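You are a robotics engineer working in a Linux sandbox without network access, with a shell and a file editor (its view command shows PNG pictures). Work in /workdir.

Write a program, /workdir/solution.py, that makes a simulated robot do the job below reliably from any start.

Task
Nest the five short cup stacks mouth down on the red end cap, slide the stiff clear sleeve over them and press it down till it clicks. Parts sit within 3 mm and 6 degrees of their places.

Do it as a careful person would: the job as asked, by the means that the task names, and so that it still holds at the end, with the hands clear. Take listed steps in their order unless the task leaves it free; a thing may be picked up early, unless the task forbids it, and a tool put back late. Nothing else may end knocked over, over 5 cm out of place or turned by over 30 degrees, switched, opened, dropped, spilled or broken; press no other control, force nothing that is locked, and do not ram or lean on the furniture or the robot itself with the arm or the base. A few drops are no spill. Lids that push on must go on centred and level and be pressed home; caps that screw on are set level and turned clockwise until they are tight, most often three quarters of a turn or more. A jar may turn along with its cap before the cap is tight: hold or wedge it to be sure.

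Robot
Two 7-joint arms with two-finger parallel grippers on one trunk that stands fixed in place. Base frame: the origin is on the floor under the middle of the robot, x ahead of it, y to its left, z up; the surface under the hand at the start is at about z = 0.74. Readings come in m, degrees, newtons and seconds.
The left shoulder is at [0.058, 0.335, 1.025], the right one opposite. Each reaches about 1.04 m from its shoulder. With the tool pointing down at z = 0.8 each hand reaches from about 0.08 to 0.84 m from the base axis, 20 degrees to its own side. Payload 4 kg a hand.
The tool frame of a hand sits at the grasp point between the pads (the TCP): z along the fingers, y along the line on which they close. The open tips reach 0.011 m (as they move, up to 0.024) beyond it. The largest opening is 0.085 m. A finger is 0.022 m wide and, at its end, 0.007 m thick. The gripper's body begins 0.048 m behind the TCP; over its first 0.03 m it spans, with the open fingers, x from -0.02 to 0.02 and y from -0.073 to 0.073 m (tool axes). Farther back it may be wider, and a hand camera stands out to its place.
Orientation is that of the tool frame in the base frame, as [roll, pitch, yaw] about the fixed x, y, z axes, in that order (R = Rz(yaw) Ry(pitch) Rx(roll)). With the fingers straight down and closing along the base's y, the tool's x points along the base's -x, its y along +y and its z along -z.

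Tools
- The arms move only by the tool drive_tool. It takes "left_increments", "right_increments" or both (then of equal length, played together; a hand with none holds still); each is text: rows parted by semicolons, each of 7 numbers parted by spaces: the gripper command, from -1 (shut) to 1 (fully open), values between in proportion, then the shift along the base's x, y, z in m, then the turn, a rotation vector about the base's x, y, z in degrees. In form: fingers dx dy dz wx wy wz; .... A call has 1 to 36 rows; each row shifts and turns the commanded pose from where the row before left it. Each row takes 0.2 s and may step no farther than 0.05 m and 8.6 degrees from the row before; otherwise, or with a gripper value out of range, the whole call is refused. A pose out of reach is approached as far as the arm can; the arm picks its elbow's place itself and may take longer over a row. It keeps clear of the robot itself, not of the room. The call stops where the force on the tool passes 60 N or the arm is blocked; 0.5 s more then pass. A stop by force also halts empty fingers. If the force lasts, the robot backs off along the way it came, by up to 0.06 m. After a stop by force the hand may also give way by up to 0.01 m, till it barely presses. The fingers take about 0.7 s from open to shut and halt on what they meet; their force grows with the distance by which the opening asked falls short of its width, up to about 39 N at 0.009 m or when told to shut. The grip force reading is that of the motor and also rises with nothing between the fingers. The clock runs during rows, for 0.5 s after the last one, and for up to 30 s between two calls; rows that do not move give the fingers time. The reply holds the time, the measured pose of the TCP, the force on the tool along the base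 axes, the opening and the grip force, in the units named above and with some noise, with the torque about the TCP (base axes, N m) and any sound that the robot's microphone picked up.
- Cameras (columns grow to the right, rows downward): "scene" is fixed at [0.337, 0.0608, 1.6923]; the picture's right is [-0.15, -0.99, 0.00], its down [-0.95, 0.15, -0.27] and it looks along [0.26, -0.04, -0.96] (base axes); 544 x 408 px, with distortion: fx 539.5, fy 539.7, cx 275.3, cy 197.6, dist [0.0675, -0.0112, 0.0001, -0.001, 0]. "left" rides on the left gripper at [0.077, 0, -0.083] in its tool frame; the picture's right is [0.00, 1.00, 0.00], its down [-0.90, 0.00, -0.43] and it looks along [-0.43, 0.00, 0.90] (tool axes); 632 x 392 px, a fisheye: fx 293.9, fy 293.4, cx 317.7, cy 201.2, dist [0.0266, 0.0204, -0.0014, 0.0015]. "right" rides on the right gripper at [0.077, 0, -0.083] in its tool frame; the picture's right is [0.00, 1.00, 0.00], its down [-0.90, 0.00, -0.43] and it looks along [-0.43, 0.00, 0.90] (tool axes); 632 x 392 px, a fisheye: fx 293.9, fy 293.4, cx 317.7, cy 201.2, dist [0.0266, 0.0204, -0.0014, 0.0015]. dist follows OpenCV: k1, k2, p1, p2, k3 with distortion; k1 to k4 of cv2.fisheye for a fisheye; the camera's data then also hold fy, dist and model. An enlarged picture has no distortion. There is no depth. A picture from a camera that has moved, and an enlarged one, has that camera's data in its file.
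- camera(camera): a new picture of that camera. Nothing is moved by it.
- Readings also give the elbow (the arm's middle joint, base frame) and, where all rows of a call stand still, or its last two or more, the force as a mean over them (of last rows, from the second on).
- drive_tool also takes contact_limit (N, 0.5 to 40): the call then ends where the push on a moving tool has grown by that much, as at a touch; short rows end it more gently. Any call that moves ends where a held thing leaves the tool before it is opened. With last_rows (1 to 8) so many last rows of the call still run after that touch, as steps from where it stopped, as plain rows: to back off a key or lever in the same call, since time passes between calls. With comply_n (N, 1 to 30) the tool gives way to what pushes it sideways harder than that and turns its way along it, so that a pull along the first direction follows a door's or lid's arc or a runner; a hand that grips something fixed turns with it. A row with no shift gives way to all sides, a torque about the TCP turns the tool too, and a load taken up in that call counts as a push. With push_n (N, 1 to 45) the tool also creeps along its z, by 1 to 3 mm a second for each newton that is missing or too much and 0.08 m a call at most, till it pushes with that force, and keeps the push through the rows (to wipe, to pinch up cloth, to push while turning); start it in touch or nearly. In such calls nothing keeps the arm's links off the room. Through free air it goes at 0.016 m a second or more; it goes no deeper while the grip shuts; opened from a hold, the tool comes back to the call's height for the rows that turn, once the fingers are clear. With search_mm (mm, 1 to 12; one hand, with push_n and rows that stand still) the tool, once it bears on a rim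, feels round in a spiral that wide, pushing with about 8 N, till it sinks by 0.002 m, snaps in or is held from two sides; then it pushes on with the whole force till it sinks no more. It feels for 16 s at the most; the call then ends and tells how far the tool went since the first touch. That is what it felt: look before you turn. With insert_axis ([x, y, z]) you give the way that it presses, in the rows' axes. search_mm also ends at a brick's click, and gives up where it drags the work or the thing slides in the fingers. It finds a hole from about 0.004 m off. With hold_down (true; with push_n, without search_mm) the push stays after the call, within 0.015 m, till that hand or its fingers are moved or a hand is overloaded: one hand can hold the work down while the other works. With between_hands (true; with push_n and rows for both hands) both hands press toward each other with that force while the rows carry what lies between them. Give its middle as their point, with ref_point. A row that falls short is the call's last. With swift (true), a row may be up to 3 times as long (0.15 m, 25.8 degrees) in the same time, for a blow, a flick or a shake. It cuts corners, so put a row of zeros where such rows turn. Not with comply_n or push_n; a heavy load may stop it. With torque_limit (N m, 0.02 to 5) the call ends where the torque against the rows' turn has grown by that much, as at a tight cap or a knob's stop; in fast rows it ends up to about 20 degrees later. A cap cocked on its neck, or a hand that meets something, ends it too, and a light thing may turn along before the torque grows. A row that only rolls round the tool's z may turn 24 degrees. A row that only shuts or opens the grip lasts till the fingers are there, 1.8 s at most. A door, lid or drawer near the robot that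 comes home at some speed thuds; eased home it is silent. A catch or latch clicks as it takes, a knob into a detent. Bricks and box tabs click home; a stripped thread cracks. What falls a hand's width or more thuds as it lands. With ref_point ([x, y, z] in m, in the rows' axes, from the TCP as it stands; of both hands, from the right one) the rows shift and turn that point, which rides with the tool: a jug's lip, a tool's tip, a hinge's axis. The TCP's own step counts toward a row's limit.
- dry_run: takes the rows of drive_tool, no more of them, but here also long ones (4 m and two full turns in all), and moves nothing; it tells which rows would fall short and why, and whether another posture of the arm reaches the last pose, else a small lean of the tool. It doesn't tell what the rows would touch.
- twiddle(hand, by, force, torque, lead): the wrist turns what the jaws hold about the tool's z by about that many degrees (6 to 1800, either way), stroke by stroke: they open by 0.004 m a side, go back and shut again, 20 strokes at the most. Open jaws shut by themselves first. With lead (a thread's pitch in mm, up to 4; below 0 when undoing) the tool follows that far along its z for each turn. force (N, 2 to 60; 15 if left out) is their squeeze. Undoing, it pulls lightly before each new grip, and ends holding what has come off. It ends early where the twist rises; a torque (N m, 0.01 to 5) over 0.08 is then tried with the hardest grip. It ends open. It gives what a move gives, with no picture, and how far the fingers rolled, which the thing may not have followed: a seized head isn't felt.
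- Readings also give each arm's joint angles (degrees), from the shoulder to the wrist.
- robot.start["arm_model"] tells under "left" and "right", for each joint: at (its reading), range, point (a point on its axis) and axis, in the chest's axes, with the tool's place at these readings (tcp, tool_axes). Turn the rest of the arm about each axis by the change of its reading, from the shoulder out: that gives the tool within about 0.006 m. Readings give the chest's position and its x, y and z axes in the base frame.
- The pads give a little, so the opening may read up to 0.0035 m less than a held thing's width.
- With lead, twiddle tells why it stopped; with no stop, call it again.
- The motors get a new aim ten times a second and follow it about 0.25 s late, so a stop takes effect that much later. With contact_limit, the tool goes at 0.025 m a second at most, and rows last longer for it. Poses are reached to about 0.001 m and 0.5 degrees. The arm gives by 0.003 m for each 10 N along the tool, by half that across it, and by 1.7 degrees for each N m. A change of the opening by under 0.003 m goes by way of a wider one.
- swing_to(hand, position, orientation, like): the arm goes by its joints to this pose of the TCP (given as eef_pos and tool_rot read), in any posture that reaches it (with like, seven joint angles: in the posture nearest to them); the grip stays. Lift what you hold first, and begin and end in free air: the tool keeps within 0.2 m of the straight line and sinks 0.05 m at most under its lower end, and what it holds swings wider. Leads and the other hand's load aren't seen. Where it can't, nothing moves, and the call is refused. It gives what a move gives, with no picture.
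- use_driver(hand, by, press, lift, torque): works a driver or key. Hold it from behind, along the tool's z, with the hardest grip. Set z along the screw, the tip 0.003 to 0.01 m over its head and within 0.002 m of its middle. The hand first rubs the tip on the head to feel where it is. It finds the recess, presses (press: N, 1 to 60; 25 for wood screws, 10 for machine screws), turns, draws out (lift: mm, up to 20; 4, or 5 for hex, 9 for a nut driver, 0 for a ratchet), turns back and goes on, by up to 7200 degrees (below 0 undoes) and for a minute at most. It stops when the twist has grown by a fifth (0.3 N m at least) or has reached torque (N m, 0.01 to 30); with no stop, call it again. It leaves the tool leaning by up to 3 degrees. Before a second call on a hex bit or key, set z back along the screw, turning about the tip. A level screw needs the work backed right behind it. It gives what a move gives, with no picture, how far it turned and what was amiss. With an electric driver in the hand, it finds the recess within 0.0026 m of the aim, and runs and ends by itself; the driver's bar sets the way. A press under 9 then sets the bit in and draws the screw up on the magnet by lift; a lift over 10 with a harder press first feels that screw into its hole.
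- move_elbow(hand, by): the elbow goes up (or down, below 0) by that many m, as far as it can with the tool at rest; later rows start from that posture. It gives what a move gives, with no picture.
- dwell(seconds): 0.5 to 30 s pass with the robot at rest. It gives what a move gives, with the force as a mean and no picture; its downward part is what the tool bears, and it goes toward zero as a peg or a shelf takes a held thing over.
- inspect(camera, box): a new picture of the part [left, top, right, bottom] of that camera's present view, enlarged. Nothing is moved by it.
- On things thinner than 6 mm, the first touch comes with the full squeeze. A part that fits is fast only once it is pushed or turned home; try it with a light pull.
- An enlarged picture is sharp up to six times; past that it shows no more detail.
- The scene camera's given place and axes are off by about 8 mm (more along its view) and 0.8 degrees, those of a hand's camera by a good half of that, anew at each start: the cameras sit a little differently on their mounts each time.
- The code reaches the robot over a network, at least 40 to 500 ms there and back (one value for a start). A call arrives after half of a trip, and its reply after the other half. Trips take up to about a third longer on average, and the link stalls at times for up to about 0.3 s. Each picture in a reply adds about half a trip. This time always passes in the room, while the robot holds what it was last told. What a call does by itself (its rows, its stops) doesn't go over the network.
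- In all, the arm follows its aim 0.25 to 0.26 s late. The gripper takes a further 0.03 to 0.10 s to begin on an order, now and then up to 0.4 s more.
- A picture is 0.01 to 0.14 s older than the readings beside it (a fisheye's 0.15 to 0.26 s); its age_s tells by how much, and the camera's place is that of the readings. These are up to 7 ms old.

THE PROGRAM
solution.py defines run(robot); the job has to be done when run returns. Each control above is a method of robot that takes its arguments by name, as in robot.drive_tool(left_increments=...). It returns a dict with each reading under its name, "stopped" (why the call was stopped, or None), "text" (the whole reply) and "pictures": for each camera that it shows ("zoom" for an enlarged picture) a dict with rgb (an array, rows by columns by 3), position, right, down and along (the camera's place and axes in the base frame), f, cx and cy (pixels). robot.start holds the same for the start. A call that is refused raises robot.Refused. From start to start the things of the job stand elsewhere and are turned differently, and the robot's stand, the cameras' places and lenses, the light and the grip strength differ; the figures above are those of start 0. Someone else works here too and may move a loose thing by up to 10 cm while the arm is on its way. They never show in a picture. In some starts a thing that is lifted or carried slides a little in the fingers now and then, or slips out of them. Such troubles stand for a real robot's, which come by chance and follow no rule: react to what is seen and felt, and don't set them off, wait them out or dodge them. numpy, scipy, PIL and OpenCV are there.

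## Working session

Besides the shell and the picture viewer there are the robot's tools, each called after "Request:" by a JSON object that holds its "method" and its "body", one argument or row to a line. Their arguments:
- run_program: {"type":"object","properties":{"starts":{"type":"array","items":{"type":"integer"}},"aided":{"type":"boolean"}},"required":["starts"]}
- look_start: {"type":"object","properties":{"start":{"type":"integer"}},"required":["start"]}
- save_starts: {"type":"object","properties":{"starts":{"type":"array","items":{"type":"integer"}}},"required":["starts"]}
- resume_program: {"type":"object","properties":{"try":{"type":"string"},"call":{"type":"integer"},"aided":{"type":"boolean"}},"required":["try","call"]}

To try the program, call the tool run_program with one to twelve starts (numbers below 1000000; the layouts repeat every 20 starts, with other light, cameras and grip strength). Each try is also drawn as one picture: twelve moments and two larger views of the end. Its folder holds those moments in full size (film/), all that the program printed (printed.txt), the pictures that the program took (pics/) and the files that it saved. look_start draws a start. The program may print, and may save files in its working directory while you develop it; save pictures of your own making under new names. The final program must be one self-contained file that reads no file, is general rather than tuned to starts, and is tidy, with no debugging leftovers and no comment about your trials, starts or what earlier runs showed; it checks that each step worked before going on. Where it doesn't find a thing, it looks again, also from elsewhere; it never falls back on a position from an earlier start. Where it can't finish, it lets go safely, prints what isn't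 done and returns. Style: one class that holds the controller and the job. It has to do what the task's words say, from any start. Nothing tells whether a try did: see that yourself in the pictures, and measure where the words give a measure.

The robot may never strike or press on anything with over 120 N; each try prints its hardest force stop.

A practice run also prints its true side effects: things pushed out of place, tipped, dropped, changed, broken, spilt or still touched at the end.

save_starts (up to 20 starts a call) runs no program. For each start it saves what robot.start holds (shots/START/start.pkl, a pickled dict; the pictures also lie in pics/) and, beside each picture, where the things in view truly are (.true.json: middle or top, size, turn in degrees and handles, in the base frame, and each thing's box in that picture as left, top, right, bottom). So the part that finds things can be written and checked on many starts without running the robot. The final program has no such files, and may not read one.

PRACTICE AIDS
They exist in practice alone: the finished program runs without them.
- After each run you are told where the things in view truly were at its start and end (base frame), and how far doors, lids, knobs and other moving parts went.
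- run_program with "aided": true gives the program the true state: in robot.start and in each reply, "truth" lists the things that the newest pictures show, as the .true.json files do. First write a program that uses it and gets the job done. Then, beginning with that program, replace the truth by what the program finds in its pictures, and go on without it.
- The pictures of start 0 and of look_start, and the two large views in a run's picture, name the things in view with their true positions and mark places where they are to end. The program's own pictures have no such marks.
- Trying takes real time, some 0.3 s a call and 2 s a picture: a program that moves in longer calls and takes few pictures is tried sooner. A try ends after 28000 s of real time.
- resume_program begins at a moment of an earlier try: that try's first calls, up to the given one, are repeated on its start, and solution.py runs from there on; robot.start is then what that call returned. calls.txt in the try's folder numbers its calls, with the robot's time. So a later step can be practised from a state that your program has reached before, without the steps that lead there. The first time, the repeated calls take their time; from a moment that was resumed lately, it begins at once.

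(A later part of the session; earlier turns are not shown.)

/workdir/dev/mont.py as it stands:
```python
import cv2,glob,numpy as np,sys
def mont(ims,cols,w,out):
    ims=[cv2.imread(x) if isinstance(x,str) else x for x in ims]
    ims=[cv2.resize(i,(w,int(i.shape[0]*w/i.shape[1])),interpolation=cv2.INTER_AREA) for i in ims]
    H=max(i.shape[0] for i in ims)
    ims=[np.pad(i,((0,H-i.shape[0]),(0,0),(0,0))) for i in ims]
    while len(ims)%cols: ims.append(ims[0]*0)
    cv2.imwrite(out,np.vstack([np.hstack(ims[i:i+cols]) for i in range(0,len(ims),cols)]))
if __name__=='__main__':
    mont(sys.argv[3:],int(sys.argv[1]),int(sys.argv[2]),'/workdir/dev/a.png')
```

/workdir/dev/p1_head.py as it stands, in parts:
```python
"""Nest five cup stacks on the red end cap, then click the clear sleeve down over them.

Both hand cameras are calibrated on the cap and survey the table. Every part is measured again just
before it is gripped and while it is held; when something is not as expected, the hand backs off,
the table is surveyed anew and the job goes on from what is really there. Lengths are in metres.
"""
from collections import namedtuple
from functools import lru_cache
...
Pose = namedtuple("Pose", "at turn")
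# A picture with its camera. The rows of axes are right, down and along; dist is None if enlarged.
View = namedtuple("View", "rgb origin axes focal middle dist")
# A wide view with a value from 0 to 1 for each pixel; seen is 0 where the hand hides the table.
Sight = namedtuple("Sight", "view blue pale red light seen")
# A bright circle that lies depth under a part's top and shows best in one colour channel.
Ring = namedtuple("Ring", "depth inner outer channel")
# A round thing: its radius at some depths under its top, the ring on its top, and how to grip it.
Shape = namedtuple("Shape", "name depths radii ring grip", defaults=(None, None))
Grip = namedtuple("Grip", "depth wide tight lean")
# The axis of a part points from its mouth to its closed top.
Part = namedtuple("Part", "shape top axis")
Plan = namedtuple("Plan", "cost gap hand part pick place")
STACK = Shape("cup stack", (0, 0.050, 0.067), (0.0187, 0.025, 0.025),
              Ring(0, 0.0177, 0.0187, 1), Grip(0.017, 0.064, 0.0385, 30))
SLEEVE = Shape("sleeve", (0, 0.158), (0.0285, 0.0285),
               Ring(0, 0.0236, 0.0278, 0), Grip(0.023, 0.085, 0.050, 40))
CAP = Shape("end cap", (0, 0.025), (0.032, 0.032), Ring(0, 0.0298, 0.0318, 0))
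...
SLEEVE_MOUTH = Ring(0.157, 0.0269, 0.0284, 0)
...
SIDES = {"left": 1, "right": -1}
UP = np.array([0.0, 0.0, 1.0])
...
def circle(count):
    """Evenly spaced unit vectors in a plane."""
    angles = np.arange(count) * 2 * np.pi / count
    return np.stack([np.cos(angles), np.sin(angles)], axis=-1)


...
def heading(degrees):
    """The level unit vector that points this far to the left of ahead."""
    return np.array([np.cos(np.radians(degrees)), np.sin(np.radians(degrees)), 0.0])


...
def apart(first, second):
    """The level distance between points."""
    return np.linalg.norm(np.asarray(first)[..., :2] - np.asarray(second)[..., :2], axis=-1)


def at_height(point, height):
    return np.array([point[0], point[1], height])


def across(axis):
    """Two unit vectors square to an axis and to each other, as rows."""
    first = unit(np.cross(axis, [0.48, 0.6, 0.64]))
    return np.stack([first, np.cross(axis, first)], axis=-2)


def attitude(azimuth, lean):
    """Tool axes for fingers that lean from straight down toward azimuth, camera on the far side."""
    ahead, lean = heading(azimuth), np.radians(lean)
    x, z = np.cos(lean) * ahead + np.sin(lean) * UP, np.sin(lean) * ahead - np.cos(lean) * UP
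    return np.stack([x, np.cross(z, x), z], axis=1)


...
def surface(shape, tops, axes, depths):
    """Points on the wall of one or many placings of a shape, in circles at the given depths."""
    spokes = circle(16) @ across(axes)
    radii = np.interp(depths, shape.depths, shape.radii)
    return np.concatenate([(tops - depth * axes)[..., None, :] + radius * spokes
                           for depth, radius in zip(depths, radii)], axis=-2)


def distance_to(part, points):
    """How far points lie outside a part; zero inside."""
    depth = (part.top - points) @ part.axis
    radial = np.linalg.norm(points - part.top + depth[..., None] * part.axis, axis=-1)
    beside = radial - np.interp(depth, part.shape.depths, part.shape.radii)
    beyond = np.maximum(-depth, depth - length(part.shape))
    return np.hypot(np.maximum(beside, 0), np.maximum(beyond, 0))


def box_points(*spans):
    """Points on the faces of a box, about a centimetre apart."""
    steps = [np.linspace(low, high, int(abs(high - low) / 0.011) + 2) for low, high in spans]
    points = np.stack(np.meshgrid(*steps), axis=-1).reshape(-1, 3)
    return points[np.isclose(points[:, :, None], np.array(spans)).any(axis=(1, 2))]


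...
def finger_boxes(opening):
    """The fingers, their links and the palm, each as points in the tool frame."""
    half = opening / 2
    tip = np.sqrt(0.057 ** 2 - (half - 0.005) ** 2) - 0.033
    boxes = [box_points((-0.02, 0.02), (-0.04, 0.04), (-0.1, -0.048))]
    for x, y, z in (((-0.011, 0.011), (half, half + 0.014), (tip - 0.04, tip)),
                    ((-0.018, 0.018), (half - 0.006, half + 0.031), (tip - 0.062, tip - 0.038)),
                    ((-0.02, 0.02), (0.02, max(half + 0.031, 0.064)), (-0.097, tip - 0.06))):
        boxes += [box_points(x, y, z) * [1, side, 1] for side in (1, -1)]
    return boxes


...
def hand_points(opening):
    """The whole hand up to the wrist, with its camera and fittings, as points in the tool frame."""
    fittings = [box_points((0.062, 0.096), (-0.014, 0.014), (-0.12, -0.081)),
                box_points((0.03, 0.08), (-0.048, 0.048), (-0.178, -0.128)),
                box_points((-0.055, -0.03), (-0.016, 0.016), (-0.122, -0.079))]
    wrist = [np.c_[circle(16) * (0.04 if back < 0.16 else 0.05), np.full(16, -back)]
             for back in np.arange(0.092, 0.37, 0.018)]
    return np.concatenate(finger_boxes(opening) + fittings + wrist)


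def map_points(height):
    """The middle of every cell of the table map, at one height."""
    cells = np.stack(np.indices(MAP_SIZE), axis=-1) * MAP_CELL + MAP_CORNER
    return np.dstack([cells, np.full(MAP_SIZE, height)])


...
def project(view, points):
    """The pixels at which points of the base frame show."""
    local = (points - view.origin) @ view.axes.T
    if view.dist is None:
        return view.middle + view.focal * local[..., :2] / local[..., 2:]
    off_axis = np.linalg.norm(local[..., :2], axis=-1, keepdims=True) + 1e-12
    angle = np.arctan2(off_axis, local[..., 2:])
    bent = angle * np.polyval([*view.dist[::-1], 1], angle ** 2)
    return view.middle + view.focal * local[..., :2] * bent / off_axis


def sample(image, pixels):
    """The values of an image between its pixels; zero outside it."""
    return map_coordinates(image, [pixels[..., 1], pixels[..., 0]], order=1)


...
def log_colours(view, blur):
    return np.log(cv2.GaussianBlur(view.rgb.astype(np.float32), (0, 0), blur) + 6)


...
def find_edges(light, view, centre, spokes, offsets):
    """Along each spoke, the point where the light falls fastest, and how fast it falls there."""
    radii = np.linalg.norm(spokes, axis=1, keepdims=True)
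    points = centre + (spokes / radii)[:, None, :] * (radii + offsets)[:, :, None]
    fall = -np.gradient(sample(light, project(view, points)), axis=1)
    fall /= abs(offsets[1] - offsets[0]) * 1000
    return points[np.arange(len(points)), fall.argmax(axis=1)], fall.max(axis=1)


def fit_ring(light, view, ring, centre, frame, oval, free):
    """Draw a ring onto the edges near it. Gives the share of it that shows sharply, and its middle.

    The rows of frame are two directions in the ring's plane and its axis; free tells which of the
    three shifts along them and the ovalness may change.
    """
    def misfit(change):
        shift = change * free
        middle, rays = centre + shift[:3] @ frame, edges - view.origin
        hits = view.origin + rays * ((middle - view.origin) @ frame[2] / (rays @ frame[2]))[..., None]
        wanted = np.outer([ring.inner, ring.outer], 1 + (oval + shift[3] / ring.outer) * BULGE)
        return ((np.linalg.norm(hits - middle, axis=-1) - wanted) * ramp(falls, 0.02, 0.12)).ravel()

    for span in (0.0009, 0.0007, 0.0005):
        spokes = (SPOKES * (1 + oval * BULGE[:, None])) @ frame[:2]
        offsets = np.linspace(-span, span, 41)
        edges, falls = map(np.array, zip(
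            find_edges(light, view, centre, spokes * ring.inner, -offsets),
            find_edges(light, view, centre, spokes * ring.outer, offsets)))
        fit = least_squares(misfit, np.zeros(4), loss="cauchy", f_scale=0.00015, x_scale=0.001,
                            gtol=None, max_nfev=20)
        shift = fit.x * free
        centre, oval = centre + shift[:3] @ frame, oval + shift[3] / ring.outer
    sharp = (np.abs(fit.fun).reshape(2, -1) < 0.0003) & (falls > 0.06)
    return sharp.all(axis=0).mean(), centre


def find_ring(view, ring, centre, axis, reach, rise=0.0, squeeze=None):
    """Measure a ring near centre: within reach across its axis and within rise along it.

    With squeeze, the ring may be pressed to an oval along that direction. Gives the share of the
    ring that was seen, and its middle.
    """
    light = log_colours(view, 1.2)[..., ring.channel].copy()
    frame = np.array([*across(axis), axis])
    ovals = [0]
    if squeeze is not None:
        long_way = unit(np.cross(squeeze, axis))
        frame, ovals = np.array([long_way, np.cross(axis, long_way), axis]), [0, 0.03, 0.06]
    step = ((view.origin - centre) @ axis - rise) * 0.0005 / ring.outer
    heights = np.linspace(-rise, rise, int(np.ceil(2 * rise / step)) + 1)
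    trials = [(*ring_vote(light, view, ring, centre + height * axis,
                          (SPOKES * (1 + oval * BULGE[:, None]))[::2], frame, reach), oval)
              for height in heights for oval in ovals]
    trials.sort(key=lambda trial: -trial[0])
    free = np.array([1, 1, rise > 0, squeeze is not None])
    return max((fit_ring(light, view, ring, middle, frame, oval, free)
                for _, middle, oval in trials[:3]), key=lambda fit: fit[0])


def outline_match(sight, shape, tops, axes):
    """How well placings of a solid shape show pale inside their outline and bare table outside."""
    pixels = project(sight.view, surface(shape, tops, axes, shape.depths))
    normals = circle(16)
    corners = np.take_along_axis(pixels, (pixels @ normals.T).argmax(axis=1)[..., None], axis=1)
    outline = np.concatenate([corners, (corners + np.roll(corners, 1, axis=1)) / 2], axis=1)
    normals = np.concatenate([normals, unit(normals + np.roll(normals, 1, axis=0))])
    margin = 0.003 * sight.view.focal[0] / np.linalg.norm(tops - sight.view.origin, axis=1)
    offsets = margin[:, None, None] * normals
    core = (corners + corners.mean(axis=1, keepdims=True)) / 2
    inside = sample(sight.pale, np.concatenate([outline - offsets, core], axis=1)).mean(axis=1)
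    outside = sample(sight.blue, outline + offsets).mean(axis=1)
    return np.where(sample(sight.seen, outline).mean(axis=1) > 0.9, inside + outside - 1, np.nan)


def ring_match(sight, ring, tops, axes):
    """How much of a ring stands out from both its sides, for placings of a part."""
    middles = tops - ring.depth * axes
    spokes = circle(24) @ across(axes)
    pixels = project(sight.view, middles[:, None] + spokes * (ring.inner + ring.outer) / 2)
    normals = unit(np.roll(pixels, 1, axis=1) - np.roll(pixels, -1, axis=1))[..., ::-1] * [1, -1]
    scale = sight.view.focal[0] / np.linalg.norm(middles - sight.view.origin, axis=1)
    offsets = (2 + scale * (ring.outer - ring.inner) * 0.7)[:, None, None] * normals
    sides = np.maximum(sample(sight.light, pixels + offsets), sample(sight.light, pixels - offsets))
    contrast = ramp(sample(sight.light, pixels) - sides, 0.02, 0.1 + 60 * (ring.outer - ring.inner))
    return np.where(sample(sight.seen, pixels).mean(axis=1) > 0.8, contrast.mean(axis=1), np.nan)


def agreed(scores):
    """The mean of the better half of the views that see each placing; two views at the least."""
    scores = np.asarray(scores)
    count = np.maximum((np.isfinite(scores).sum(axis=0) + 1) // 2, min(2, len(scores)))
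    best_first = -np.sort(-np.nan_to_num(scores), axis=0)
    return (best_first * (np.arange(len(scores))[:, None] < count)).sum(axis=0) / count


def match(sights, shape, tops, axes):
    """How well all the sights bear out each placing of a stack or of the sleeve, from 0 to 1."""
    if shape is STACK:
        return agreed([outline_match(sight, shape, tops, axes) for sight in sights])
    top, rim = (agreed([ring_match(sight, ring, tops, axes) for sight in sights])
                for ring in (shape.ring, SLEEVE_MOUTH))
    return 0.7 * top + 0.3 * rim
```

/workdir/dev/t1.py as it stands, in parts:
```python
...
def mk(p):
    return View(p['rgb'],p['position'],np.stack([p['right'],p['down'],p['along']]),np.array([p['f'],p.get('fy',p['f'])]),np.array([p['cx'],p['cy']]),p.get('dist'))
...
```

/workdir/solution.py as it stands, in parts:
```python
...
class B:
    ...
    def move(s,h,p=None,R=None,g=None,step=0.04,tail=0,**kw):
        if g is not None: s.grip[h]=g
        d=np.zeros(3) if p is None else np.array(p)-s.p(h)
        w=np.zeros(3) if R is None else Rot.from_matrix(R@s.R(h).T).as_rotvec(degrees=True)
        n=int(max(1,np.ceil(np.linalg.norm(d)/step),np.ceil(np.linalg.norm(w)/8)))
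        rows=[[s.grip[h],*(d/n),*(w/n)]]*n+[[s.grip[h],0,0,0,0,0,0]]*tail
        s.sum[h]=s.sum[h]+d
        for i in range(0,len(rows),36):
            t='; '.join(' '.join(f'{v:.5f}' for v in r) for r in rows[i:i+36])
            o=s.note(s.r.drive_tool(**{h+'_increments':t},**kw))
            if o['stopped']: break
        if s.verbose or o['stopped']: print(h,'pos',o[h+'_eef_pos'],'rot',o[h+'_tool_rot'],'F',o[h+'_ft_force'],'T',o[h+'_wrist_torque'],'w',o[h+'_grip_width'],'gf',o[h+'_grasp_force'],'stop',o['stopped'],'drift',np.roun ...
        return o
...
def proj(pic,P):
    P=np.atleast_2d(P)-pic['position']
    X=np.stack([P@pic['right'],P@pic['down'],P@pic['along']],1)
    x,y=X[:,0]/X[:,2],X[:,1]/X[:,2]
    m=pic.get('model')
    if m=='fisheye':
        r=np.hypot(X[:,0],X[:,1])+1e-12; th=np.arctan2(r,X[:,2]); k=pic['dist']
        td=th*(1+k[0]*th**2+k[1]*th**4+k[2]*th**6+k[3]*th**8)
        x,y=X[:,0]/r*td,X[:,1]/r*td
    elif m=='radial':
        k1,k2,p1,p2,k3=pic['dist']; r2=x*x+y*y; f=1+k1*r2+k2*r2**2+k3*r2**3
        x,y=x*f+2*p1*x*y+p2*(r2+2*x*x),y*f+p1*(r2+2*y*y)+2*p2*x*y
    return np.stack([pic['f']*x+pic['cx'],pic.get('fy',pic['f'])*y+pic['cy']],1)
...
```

View /workdir/dev/a.png

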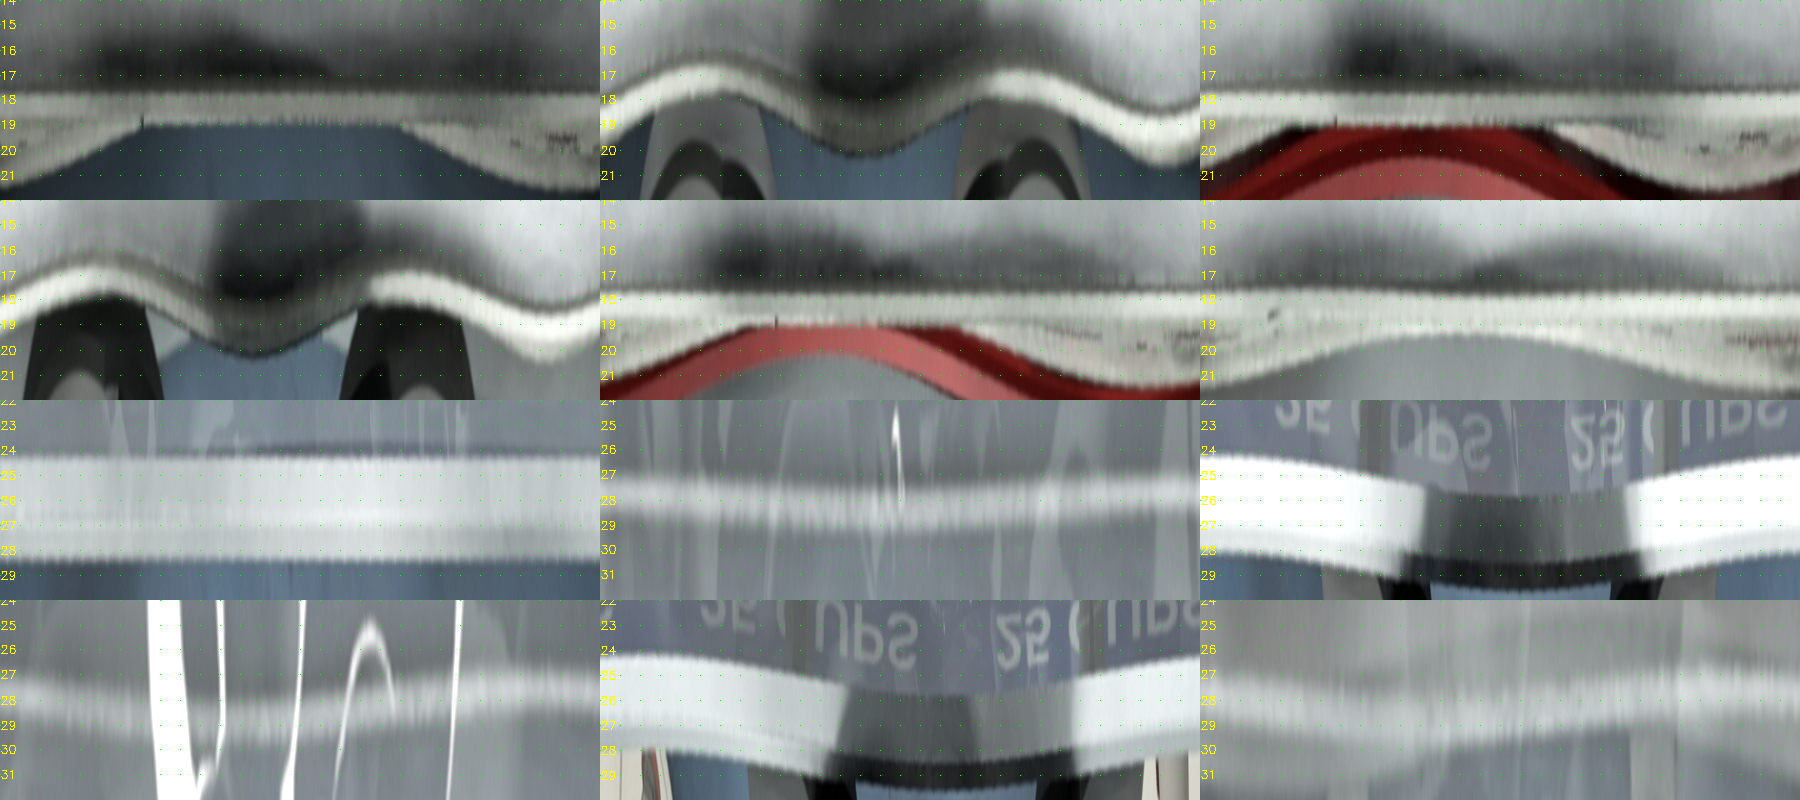

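```bash
cd /workdir/dev && python3 - <<'E'
s=open('p1_head.py').read()
s=s.replace("return sharp.all(axis=0).mean(), centre","return sharp.mean(), centre")
s=s.replace("(np.abs(fit.fun).reshape(2, -1) < 0.0003) & (falls > 0.06)","(np.abs(fit.fun).reshape(2, -1) < 0.0003) & (falls > 0.08)")
s=s.replace("Ring(0, 0.0236, 0.0278, 0)","Ring(0, 0.0242, 0.0285, 0)").replace("Ring(0, 0.0177, 0.0187, 1)","Ring(0, 0.0177, 0.0188, 1)")
open('p1_head.py','w').write(s)
E
cat > t2.py <<'E'
from t1 import *
l=pickle.load(open('/workdir/runs/005_start0/log.pkl','rb'))
last=None
for i,o in enumerate(l):
    if 'left_eef_pos' in o: last=o
    if 'zoom' in o.get('pictures',{}) :
        v=mk(o['pictures']['zoom'])
        h='right' if i>=109 else 'left'
        P=Pose(np.array(last[h+'_eef_pos']),Rotation.from_euler('xyz',last[h+'_tool_rot'],degrees=True).as_matrix())
        if i in (109,115,120,127,131):
            c=at_height(P.at,{109:0.898,131:0.91}.get(i,P.at[2]+0.023))
            q,m=find_ring(v,SLEEVE.ring,c,UP,0.012,0.008,P.turn[:,1]); print(i,round(q,2),(m-c)*1e3,end=' | ')
            q,m2=find_ring(v,SLEEVE_MOUTH,m-0.157*UP,UP,0.012,0.006); print('   mouth',round(q,2),(m2-m)*1e3,end=' | ')
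            print('false',round(find_ring(v,STACK.ring,c,UP,0.012,0.012)[0],2),round(find_ring(v,SLEEVE.ring,c+[0.02,0,0],UP,0.012,0.012)[0],2))
            if i==120:
                q,m3=find_ring(v,STACK.ring,at_height(m,0.903),UP,0.012,0.01); print('pile',q,m3*1e3)
        elif i in (18,25,43,61,82,100):
            c=P.at+0.007*UP
            t=time.time(); q,m=find_ring(v,STACK.ring,c,UP,0.012,0.008,P.turn[:,1]); print(i,'held',round(q,2),(m-c)*1e3,'false',round(find_ring(v,STACK.ring,c+[0.02,0,0],UP,0.012,0.008,P.turn[:,1])[0],2))
        elif i<109:
            c=at_height(P.at,{10:0.807,30:0.819,48:0.84,66:0.861,87:0.882,105:0.903}[i]-0.01)
            q,m=find_ring(v,STACK.ring,c,UP,0.012,0.012); print(i,'free',round(q,2),(m-c)*1e3,'false',round(find_ring(v,STACK.ring,c+[0.02,0,0],UP,0.012,0.012)[0],2),round(find_ring(v,STACK.ring,c+[0,0,0.021],UP,0.012,0.005)[0],2),round(find_ring(v,STACK.ring,c-[0,0,0.021],UP,0.012,0.005)[0],2))
E
python3 t2.py; python3 - <<'E'
import sys; sys.path.insert(0,'/workdir/dev')
from t1 import *
for s in range(20):
    st=pickle.load(open(f'/workdir/shots/{s}/start.pkl','rb'))
    out=[]
    for h in SIDES:
        L=log_colours(mk(st['pictures'][h]),0.7); c=L[...,2]-L[...,0]
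        m=(c>0.25)&(L[...,2]>3.8)
        out.append((round(m.mean(),2),np.round(np.percentile(c[m],[10,50,90]),2),round(float(np.median((L[...,2]-L[...,1])[m])),2),round(float(np.exp(np.median(L[...,1][m]))))))
    print(s,*out)
E
```

```text
10 free 0.84 [ 1.08 -0.38 -0.32] false 0.65 0.47 0.42
18 held 0.76 [ 2.32 -0.99 -7.17] false 0.49
25 held 0.62 [ 2.24 -1.06 -7.86] false 0.39
30 free 0.73 [ 2.85  2.79 -0.71] false 0.56 0.58 0.41
43 held 0.78 [ 1.87 -0.83 -7.47] false 0.47
48 free 0.86 [ 1.65 -0.18 -0.93] false 0.79 0.62 0.36
61 held 0.81 [ 1.31 -0.48 -7.96] false 0.44
66 free 0.9 [ 0.28 -1.04 -0.97] false 0.73 0.72 0.4
82 held 0.54 [ 1.68 -2.09 -5.81] false 0.4
87 free 0.82 [ 4.05 -2.11 -1.1 ] false 0.82 0.74 0.44
100 held 0.53 [ 0.92 -2.05 -5.61] false 0.29
105 free 0.76 [ 3.15 -2.19 -1.76] false 0.76 0.69 0.38
109 1.0 [-0.24  0.51  1.35] |    mouth 0.99 [  -0.87    0.35 -152.1 ] | false 0.27 0.33
115 0.72 [2.21 1.17 2.55] |    mouth 0.79 [  -1.75   -0.07 -152.63] | false 0.33 0.47
120 0.58 [1.66 2.44 2.52] |    mouth 0.69 [  -3.13   -1.38 -151.84] | false 0.28 0.3
pile 0.4652777777777778 [669.21 -14.11 923.72]
127 0.68 [1.82 1.58 2.3 ] |    mouth 0.04 [  -7.82    0.4  -172.6 ] | false 0.97 0.32
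131 0.9 [1.37 1.84 1.58] |    mouth 0.22 [   3.49    2.4  -145.16] | false 0.94 0.28
0 (np.float64(0.28), array([0.34, 0.39, 0.44]), 0.16, 100) (np.float64(0.24), array([0.32, 0.36, 0.42]), 0.16, 109)
1 (np.float64(0.16), array([0.26, 0.29, 0.33]), 0.11, 122) (np.float64(0.01), array([0.26, 0.54, 0.8 ]), 0.33, 122)
2 (np.float64(0.18), array([0.26, 0.28, 0.31]), 0.13, 84) (np.float64(0.24), array([0.29, 0.33, 0.37]), 0.15, 100)
3 (np.float64(0.33), array([0.28, 0.32, 0.37]), 0.14, 97) (np.float64(0.35), array([0.37, 0.41, 0.46]), 0.18, 96)
4 (np.float64(0.24), array([0.27, 0.31, 0.36]), 0.13, 103) (np.float64(0.26), array([0.27, 0.3 , 0.34]), 0.13, 90)
5 (np.float64(0.26), array([0.41, 0.46, 0.51]), 0.19, 94) (np.float64(0.26), array([0.28, 0.32, 0.36]), 0.14, 98)
6 (np.float64(0.27), array([0.29, 0.34, 0.38]), 0.13, 129) (np.float64(0.19), array([0.26, 0.29, 0.33]), 0.11, 134)
7 (np.float64(0.31), array([0.34, 0.39, 0.44]), 0.18, 108) (np.float64(0.36), array([0.32, 0.37, 0.43]), 0.18, 119)
8 (np.float64(0.21), array([0.32, 0.37, 0.41]), 0.16, 99) (np.float64(0.26), array([0.3 , 0.33, 0.38]), 0.14, 108)
9 (np.float64(0.23), array([0.33, 0.37, 0.42]), 0.17, 103) (np.float64(0.22), array([0.29, 0.33, 0.38]), 0.15, 99)
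10 (np.float64(0.26), array([0.26, 0.3 , 0.34]), 0.12, 111) (np.float64(0.2), array([0.26, 0.29, 0.34]), 0.12, 125)
11 (np.float64(0.33), array([0.26, 0.3 , 0.34]), 0.14, 97) (np.float64(0.35), array([0.27, 0.31, 0.36]), 0.14, 107)
12 (np.float64(0.03), array([0.25, 0.26, 0.28]), 0.12, 108) (np.float64(0.27), array([0.27, 0.3 , 0.35]), 0.13, 111)
13 (np.float64(0.23), array([0.34, 0.39, 0.43]), 0.17, 92) (np.float64(0.22), array([0.32, 0.37, 0.41]), 0.16, 104)
14 (np.float64(0.25), array([0.31, 0.36, 0.41]), 0.15, 92) (np.float64(0.27), array([0.34, 0.38, 0.44]), 0.16, 104)
15 (np.float64(0.18), array([0.27, 0.31, 0.35]), 0.12, 89) (np.float64(0.24), array([0.28, 0.32, 0.38]), 0.13, 111)
16 (np.float64(0.21), array([0.3 , 0.35, 0.39]), 0.15, 110) (np.float64(0.25), array([0.29, 0.33, 0.38]), 0.16, 88)
17 (np.float64(0.23), array([0.38, 0.43, 0.48]), 0.19, 98) (np.float64(0.34), array([0.4 , 0.44, 0.5 ]), 0.19, 102)
18 (np.float64(0.23), array([0.28, 0.31, 0.35]), 0.12, 105) (np.float64(0.2), array([0.31, 0.36, 0.41]), 0.14, 99)
19 (np.float64(0.23), array([0.36, 0.41, 0.45]), 0.21, 90) (np.float64(0.32), array([0.43, 0.47, 0.52]), 0.22, 105)
```

```bash
cd /workdir/dev && python3 - <<'E'
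from t1 import *
for s in (24,31,43,59,66,77):
    l=pickle.load(open(f'/workdir/runs/007_start{s}/log.pkl','rb'))
    T=l[0]['truth']; cups=np.array([t['centre'] for t in T if 'five' in t['name']]); cap=np.array([t['centre'] for t in T if 'end cap' in t['name']][0])
    pts=np.array([[cap[0]+dx,cap[1]+dy,0.74] for dx in np.arange(-0.15,0.06,0.01) for dy in np.arange(-0.3,0.3,0.01)])
    for h in SIDES:
        r=[]
        for p in [l[0]['pictures'][h]]+[o['pictures'][h] for o in l if o.get('tag') in('first','calib','survey') and o['hand']==h]:
            v=mk(p); L=log_colours(v,0.7); c=L[...,2]-L[...,0]
            px=project(v,pts); ok=sample(L[...,1],px)>4.0
            cp=project(v,surface(STACK,cups+[0,0,0.034],np.tile(UP,(5,1)),[0.0,0.03]).reshape(-1,3)); k=sample(L[...,1],cp)>4.3
            r.append(f"{np.median(sample(c,px[ok])):.2f}/{np.median(sample(c,cp[k])):.2f}/{np.exp(np.median(sample(L[...,1],px[ok]))):.0f}")
        print(s,h[0],*r)
E
```

```text
24 l 0.34/0.02/104 0.32/0.02/103 0.29/0.01/109 0.31/-0.00/102 0.29/0.02/118 0.30/-0.01/122 0.30/0.02/105 0.31/0.02/103 0.30/0.01/104
24 r 0.32/0.00/125 0.29/0.02/122 0.29/0.02/114 0.29/0.01/112 0.29/0.01/126 0.28/0.01/115 0.30/0.02/111 0.29/0.02/121
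31 l 0.27/-0.05/123 0.23/-0.04/124 0.24/-0.07/114 0.24/-0.06/114 0.24/-0.06/114 0.23/-0.05/119 0.25/-0.05/117 0.24/-0.05/110 0.24/-0.05/110
31 r 0.28/-0.01/110 0.27/-0.01/95 0.26/-0.02/96 0.26/-0.01/100 0.26/-0.01/101 0.28/-0.01/95 0.27/-0.02/104 0.27/-0.01/93
43 l 0.30/-0.01/137 0.27/-0.00/132 0.26/-0.02/125 0.26/-0.02/124 0.26/-0.02/135 0.25/-0.02/127 0.28/-0.02/126 0.26/-0.00/141 0.26/-0.00/145
43 r 0.32/0.01/117 0.30/0.00/109 0.29/0.00/117 0.28/0.01/121 0.27/0.00/119 0.29/0.01/106 0.30/0.00/103 0.29/0.00/110
59 l 0.43/0.04/121 0.42/0.03/114 0.37/0.05/131 0.37/0.04/115 0.38/0.03/121 0.36/0.05/128 0.38/0.03/124 0.39/0.03/127 0.37/0.03/120
59 r 0.40/0.04/116 0.38/0.04/110 0.37/0.04/111 0.37/0.03/125 0.37/0.04/125 0.33/0.03/115 0.38/0.05/122 0.37/0.03/129
66 l 0.33/-0.00/82 0.32/-0.01/74 0.27/-0.00/97 0.27/-0.02/83 0.28/-0.01/85 0.28/-0.01/83 0.28/-0.01/92 0.29/-0.00/86 0.28/-0.01/91
66 r 0.32/0.01/100 0.29/0.00/101 0.28/-0.00/100 0.28/-0.00/110 0.28/-0.00/101 0.27/-0.03/95 0.30/0.01/97 0.28/-0.00/98
77 l 0.32/-0.02/99 0.29/0.01/94 0.26/-0.03/85 0.27/-0.02/94 0.26/-0.02/90 0.26/-0.04/90 0.28/-0.02/91 0.28/-0.00/91 0.26/-0.01/96
77 r 0.25/-0.05/103 0.23/-0.06/109 0.22/-0.06/104 0.22/-0.06/105 0.21/-0.07/108 0.21/-0.07/104 0.22/-0.07/108 0.22/-0.06/94
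```

```bash
cd /workdir/dev && python3 - <<'E'
from t1 import *
l=pickle.load(open(f'/workdir/runs/007_start24/log.pkl','rb'))
p=[o['pictures'][o['hand']] for o in l if o.get('tag') in('first','calib','survey')][0]
print(p['rgb'].dtype,p['rgb'][120,350],p['rgb'][100:140,330:380].mean((0,1)),p['rgb'][300,100],p['rgb'][217,368],p['rgb'][30,150])
L=log_colours(mk(p),0.7); print(L[120,350],np.exp(L[120,350]))
im=cv2.imread('/workdir/runs/007_start24/pics/'+sorted(__import__('os').listdir('/workdir/runs/007_start24/pics'))[7]); print(sorted(__import__('os').listdir('/workdir/runs/007_start24/pics'))[:10], im[120,350] if im is not None else None)
E
```

```text
uint8 [ 80  97 110] [ 77.85  95.11 108.13] [86 68 54] [219 221 224] [209 210 203]
[4.45 4.63 4.75] [ 85.71 102.57 115.85]
['000_left.json', '000_left.png', '000_right.json', '000_right.png', '000_scene.json', '000_scene.png', '010_left.json', '010_left.png', '011_right.json', '011_right.png'] [110  97  80]
```

```bash
cd /workdir/dev && cat > prog.py <<'E'
"""Nest five cup stacks on the red end cap, then click the clear sleeve down over them.

Both hand cameras are calibrated on the cap and survey the table. Every part is measured again just
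before it is gripped and while it is held. A step that does not go as expected raises RuntimeError:
the hand then backs off, the table is surveyed anew and the job goes on from what is really there.
Lengths are in metres, angles in degrees and forces in newtons.
"""
from collections import namedtuple
from functools import lru_cache
from itertools import product

import cv2
import numpy as np
from scipy.ndimage import distance_transform_edt, label, map_coordinates
from scipy.optimize import least_squares
from scipy.spatial.transform import Rotation

Pose = namedtuple("Pose", "at turn")
# A picture with its camera. The rows of axes are right, down and along; dist is None if enlarged.
View = namedtuple("View", "rgb origin axes focal middle dist")
# A wide view with a value from 0 to 1 for each pixel; seen is 0 where the hand hides the table.
Sight = namedtuple("Sight", "view blue pale red light seen")
# A bright circle that lies depth under a part's top and shows best in one colour channel.
Ring = namedtuple("Ring", "depth inner outer channel")
# A round thing: its radius at some depths under its top, the ring on its top, and how to grip it.
Shape = namedtuple("Shape", "name depths radii ring grip", defaults=(None, None))
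Grip = namedtuple("Grip", "depth wide tight leans")
# The axis of a part points from its mouth to its closed top.
Part = namedtuple("Part", "shape top axis")
Choice = namedtuple("Choice", "cost pose")
Plan = namedtuple("Plan", "cost hand part pick place")

STACK = Shape("cup stack", (0, 0.050, 0.067), (0.0187, 0.025, 0.025),
              Ring(0, 0.0177, 0.0188, 1), Grip(0.017, 0.064, 0.0385, (30, 22, 38, 46)))
SLEEVE = Shape("sleeve", (0, 0.158), (0.0285, 0.0285),
               Ring(0, 0.0242, 0.0285, 0), Grip(0.023, 0.085, 0.050, (40, 36, 45)))
CAP = Shape("end cap", (0, 0.025), (0.032, 0.032), Ring(0, 0.0298, 0.0318, 0))
HOLDER = Shape("holder", (0, 0.016), (0.055, 0.075))
SLEEVE_MOUTH = Ring(0.153, 0.0269, 0.0284, 0)
STACKS = 5
PITCH = 0.021           # each nested stack raises the pile by this much
SEAT_DEPTH = 0.013      # the cups and the sleeve stand this far under the cap's rim
ROUGH_TABLE = 0.74      # until it has been measured
CARD_HEIGHT = 0.28      # the instruction cards on the benches are no taller than this
CARD_LEAN = 0.45        # and lean away from the robot by at least this much of their height
OVER_PARTS = 0.21       # an empty hand travels at least this high over the table
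OVER_CARDS = 0.32
LEAST_GAP = 0.003
RING_SEEN = 0.42        # a ring counts as found when this share of its edges shows
SETBACKS = 14

SIDES = {"left": 1, "right": -1}
SHOULDER = np.array([0.058, 0.335, 1.025])
ARM_REACH = 0.72        # from the shoulder to the wrist
HAND_LENGTH = 0.3095    # from the wrist to the grasp point
FULL_OPENING = 0.085
UP = np.array([0.0, 0.0, 1.0])
MAP_CORNER, MAP_CELL, MAP_SIZE = np.array([0.25, -0.70]), 0.004, (200, 350)

# Where a hand looks at the cap to calibrate its camera: swing, lean, back, aside and height.
CAP_LOOKS = ((0, 30, 0.06, 0.17, 0.32), (45, 30, 0.06, 0.03, 0.23), (0, 50, 0.01, 0.0, 0.23),
             (-45, 30, 0.06, -0.03, 0.23), (0, 12, 0.13, -0.06, 0.23), (0, 35, 0.03, -0.12, 0.3),
             (0, 30, 0.03, 0.0, 0.2), (30, 42, 0.0, 0.08, 0.26), (-30, 20, 0.08, 0.08, 0.26))
# Where a hand surveys the table: ahead of the cap, out to its own side, and its lean.
STATIONS = ((-0.16, 0.27, 25), (-0.04, 0.22, 35), (-0.13, 0.05, 30))


# ---- Geometry ----

def unit(vector):
    return vector / np.maximum(np.linalg.norm(vector, axis=-1, keepdims=True), 1e-9)


def circle(count):
    """Evenly spaced unit vectors in a plane."""
    angles = np.arange(count) * 2 * np.pi / count
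    return np.stack([np.cos(angles), np.sin(angles)], axis=-1)


def compass(count):
    """Evenly spaced level unit vectors."""
    return np.pad(circle(count), ((0, 0), (0, 1)))


def heading(degrees):
    """The level unit vector that points this far to the left of ahead."""
    return np.array([np.cos(np.radians(degrees)), np.sin(np.radians(degrees)), 0.0])


def bearing(vector):
    return np.degrees(np.arctan2(vector[1], vector[0]))


def apart(first, second):
    """The level distance between points."""
    return np.linalg.norm(np.asarray(first)[..., :2] - np.asarray(second)[..., :2], axis=-1)


def at_height(point, height):
    return np.array([point[0], point[1], height])


def across(axis):
    """Two unit vectors square to an axis and to each other, as rows."""
    first = unit(np.cross(axis, [0.48, 0.6, 0.64]))
    return np.stack([first, np.cross(axis, first)], axis=-2)


def attitude(azimuth, lean):
    """Tool axes for fingers that lean from straight down toward azimuth, camera on the far side."""
    ahead, lean = heading(azimuth), np.radians(lean)
    x, z = np.cos(lean) * ahead + np.sin(lean) * UP, np.sin(lean) * ahead - np.cos(lean) * UP
    return np.stack([x, np.cross(z, x), z], axis=1)


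def turn_between(start, end):
    """The rotation vector about the base axes from one attitude to another."""
    return Rotation.from_matrix(end @ start.T).as_rotvec(degrees=True)


def turned(turn, degrees):
    return Rotation.from_rotvec(degrees, degrees=True).as_matrix() @ turn


def raised(pose, by):
    return Pose(pose.at + by * UP, pose.turn)


def no_lower(pose, height):
    return raised(pose, max(0, height - pose.at[2]))


def between(start, end, share):
    return Pose(start.at + share * (end.at - start.at),
                turned(start.turn, share * turn_between(start.turn, end.turn)))


def sweep(path):
    """Closely spaced poses along the straight legs of a path."""
    poses = []
    for start, end in zip(path, path[1:]):
        steps = max(np.linalg.norm(end.at - start.at) / 0.015,
                    np.linalg.norm(turn_between(start.turn, end.turn)) / 8)
        poses += [between(start, end, share) for share in np.linspace(0, 1, int(steps) + 2)]
    return poses


def shoulder(hand):
    return SHOULDER * [1, SIDES[hand], 1]


def stretch(hand, pose):
    """How far the wrist is from the shoulder, as a share of the arm's reach."""
    return np.linalg.norm(pose.at - HAND_LENGTH * pose.turn[:, 2] - shoulder(hand)) / ARM_REACH


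def length(shape):
    return shape.depths[-1]


def mouth(part):
    return part.top - length(part.shape) * part.axis


def in_tool(part, pose):
    return Part(part.shape, (part.top - pose.at) @ pose.turn, part.axis @ pose.turn)


def in_base(load, pose):
    return Part(load.shape, pose.at + pose.turn @ load.top, pose.turn @ load.axis)


def holding(load, turn, top):
    """The pose, close to a given attitude, that holds a load upright with its top at a point."""
    turn = turned(turn, np.degrees(np.cross(turn @ load.axis, UP)))
    return Pose(top - turn @ load.top, turn)


def surface(shape, tops, axes, depths):
    """Points on the wall of one or many placings of a shape, in circles at the given depths."""
    spokes = circle(16) @ across(axes)
    radii = np.interp(depths, shape.depths, shape.radii)
    return np.concatenate([(tops - depth * axes)[..., None, :] + radius * spokes
                           for depth, radius in zip(depths, radii)], axis=-2)


def distance_to(part, points):
    """How far points lie outside a part; zero inside."""
    depth = (part.top - points) @ part.axis
    radial = np.linalg.norm(points - part.top + depth[..., None] * part.axis, axis=-1)
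    beside = radial - np.interp(depth, part.shape.depths, part.shape.radii)
    beyond = np.maximum(-depth, depth - length(part.shape))
    return np.hypot(np.maximum(beside, 0), np.maximum(beyond, 0))


def box_points(*spans):
    """Points on the faces of a box, about a centimetre apart."""
    steps = [np.linspace(low, high, int(abs(high - low) / 0.011) + 2) for low, high in spans]
    points = np.stack(np.meshgrid(*steps), axis=-1).reshape(-1, 3)
    return points[np.isclose(points[:, :, None], np.array(spans)).any(axis=(1, 2))]


def tip_length(opening):
    """How far the fingertips reach beyond the grasp point."""
    return np.sqrt(0.057 ** 2 - (opening / 2 - 0.005) ** 2) - 0.033


@lru_cache(maxsize=None)
def finger_boxes(opening):
    """The fingers, their links and the palm, each as points in the tool frame."""
    half, tip = opening / 2, tip_length(opening)
    boxes = [box_points((-0.02, 0.02), (-0.04, 0.04), (-0.1, -0.048))]
    for x, y, z in (((-0.011, 0.011), (half, half + 0.014), (tip - 0.04, tip)),
                    ((-0.018, 0.018), (half - 0.006, half + 0.031), (tip - 0.062, tip - 0.038)),
                    ((-0.02, 0.02), (0.02, max(half + 0.031, 0.064)), (-0.097, tip - 0.06))):
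        boxes += [box_points(x, y, z) * [1, side, 1] for side in (1, -1)]
    return boxes


@lru_cache(maxsize=None)
def hand_points(opening):
    """The whole hand up to the wrist, with its camera and fittings, as points in the tool frame."""
    fittings = [box_points((0.062, 0.096), (-0.014, 0.014), (-0.12, -0.081)),
                box_points((0.03, 0.08), (-0.048, 0.048), (-0.178, -0.128)),
                box_points((-0.055, -0.03), (-0.016, 0.016), (-0.122, -0.079))]
    wrist = [compass(16) * (0.04 if back < 0.16 else 0.05) - back * UP
             for back in np.arange(0.092, 0.37, 0.018)]
    return np.concatenate(finger_boxes(opening) + fittings + wrist)


# ---- Pictures ----

SPOKES = circle(72)
BULGE = SPOKES[:, 0] ** 2 - SPOKES[:, 1] ** 2


def view_of(picture):
    return View(picture["rgb"], np.array(picture["position"]),
                np.array([picture["right"], picture["down"], picture["along"]]),
                np.array([picture["f"], picture.get("fy", picture["f"])]),
                np.array([picture["cx"], picture["cy"]]), picture.get("dist"))


def project(view, points):
    """The pixels at which points of the base frame show."""
    local = (points - view.origin) @ view.axes.T
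    if view.dist is None:
        return view.middle + view.focal * local[..., :2] / local[..., 2:]
    off_axis = np.linalg.norm(local[..., :2], axis=-1, keepdims=True) + 1e-12
    angle = np.arctan2(off_axis, local[..., 2:])
    bent = angle * np.polyval([*view.dist[::-1], 1], np.minimum(angle, 1.4) ** 2)
    return view.middle + view.focal * local[..., :2] * bent / off_axis


def sample(image, pixels):
    """The values of an image between its pixels; zero outside it."""
    return map_coordinates(image, [pixels[..., 1], pixels[..., 0]], order=1)


def ramp(values, low, high):
    return np.clip((values - low) / (high - low), 0, 1)


def log_colours(view, blur):
    return np.log(cv2.GaussianBlur(view.rgb.astype(np.float32), (0, 0), blur) + 6)


def ring_vote(light, view, ring, centre, spokes, frame, reach):
    """The share of a ring that stands out at its best place in one plane, and that place."""
    cell = 0.0004
    margin = 0.0005 + (ring.outer - ring.inner) / 8
    radii = np.array([ring.inner - margin, (ring.inner + ring.outer) / 2, ring.outer + margin])
    shifts = np.rint(spokes[:, None, :] * radii[:, None] / cell).astype(int)
    border, span = np.abs(shifts).max(), int(reach / cell)
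    steps = np.arange(-border - span, border + span + 1) * cell
    plane = centre + steps[:, None, None] * frame[0] + steps[None, :, None] * frame[1]
    flat = cv2.remap(light, project(view, plane).astype(np.float32), None, cv2.INTER_LINEAR,
                     borderMode=cv2.BORDER_REPLICATE)
    size, votes = 2 * span + 1, 0
    for spoke in shifts + border:
        inner, middle, outer = (flat[i:i + size, j:j + size] for i, j in spoke)
        votes = votes + ramp(middle - np.maximum(inner, outer), 0.01, 0.1)
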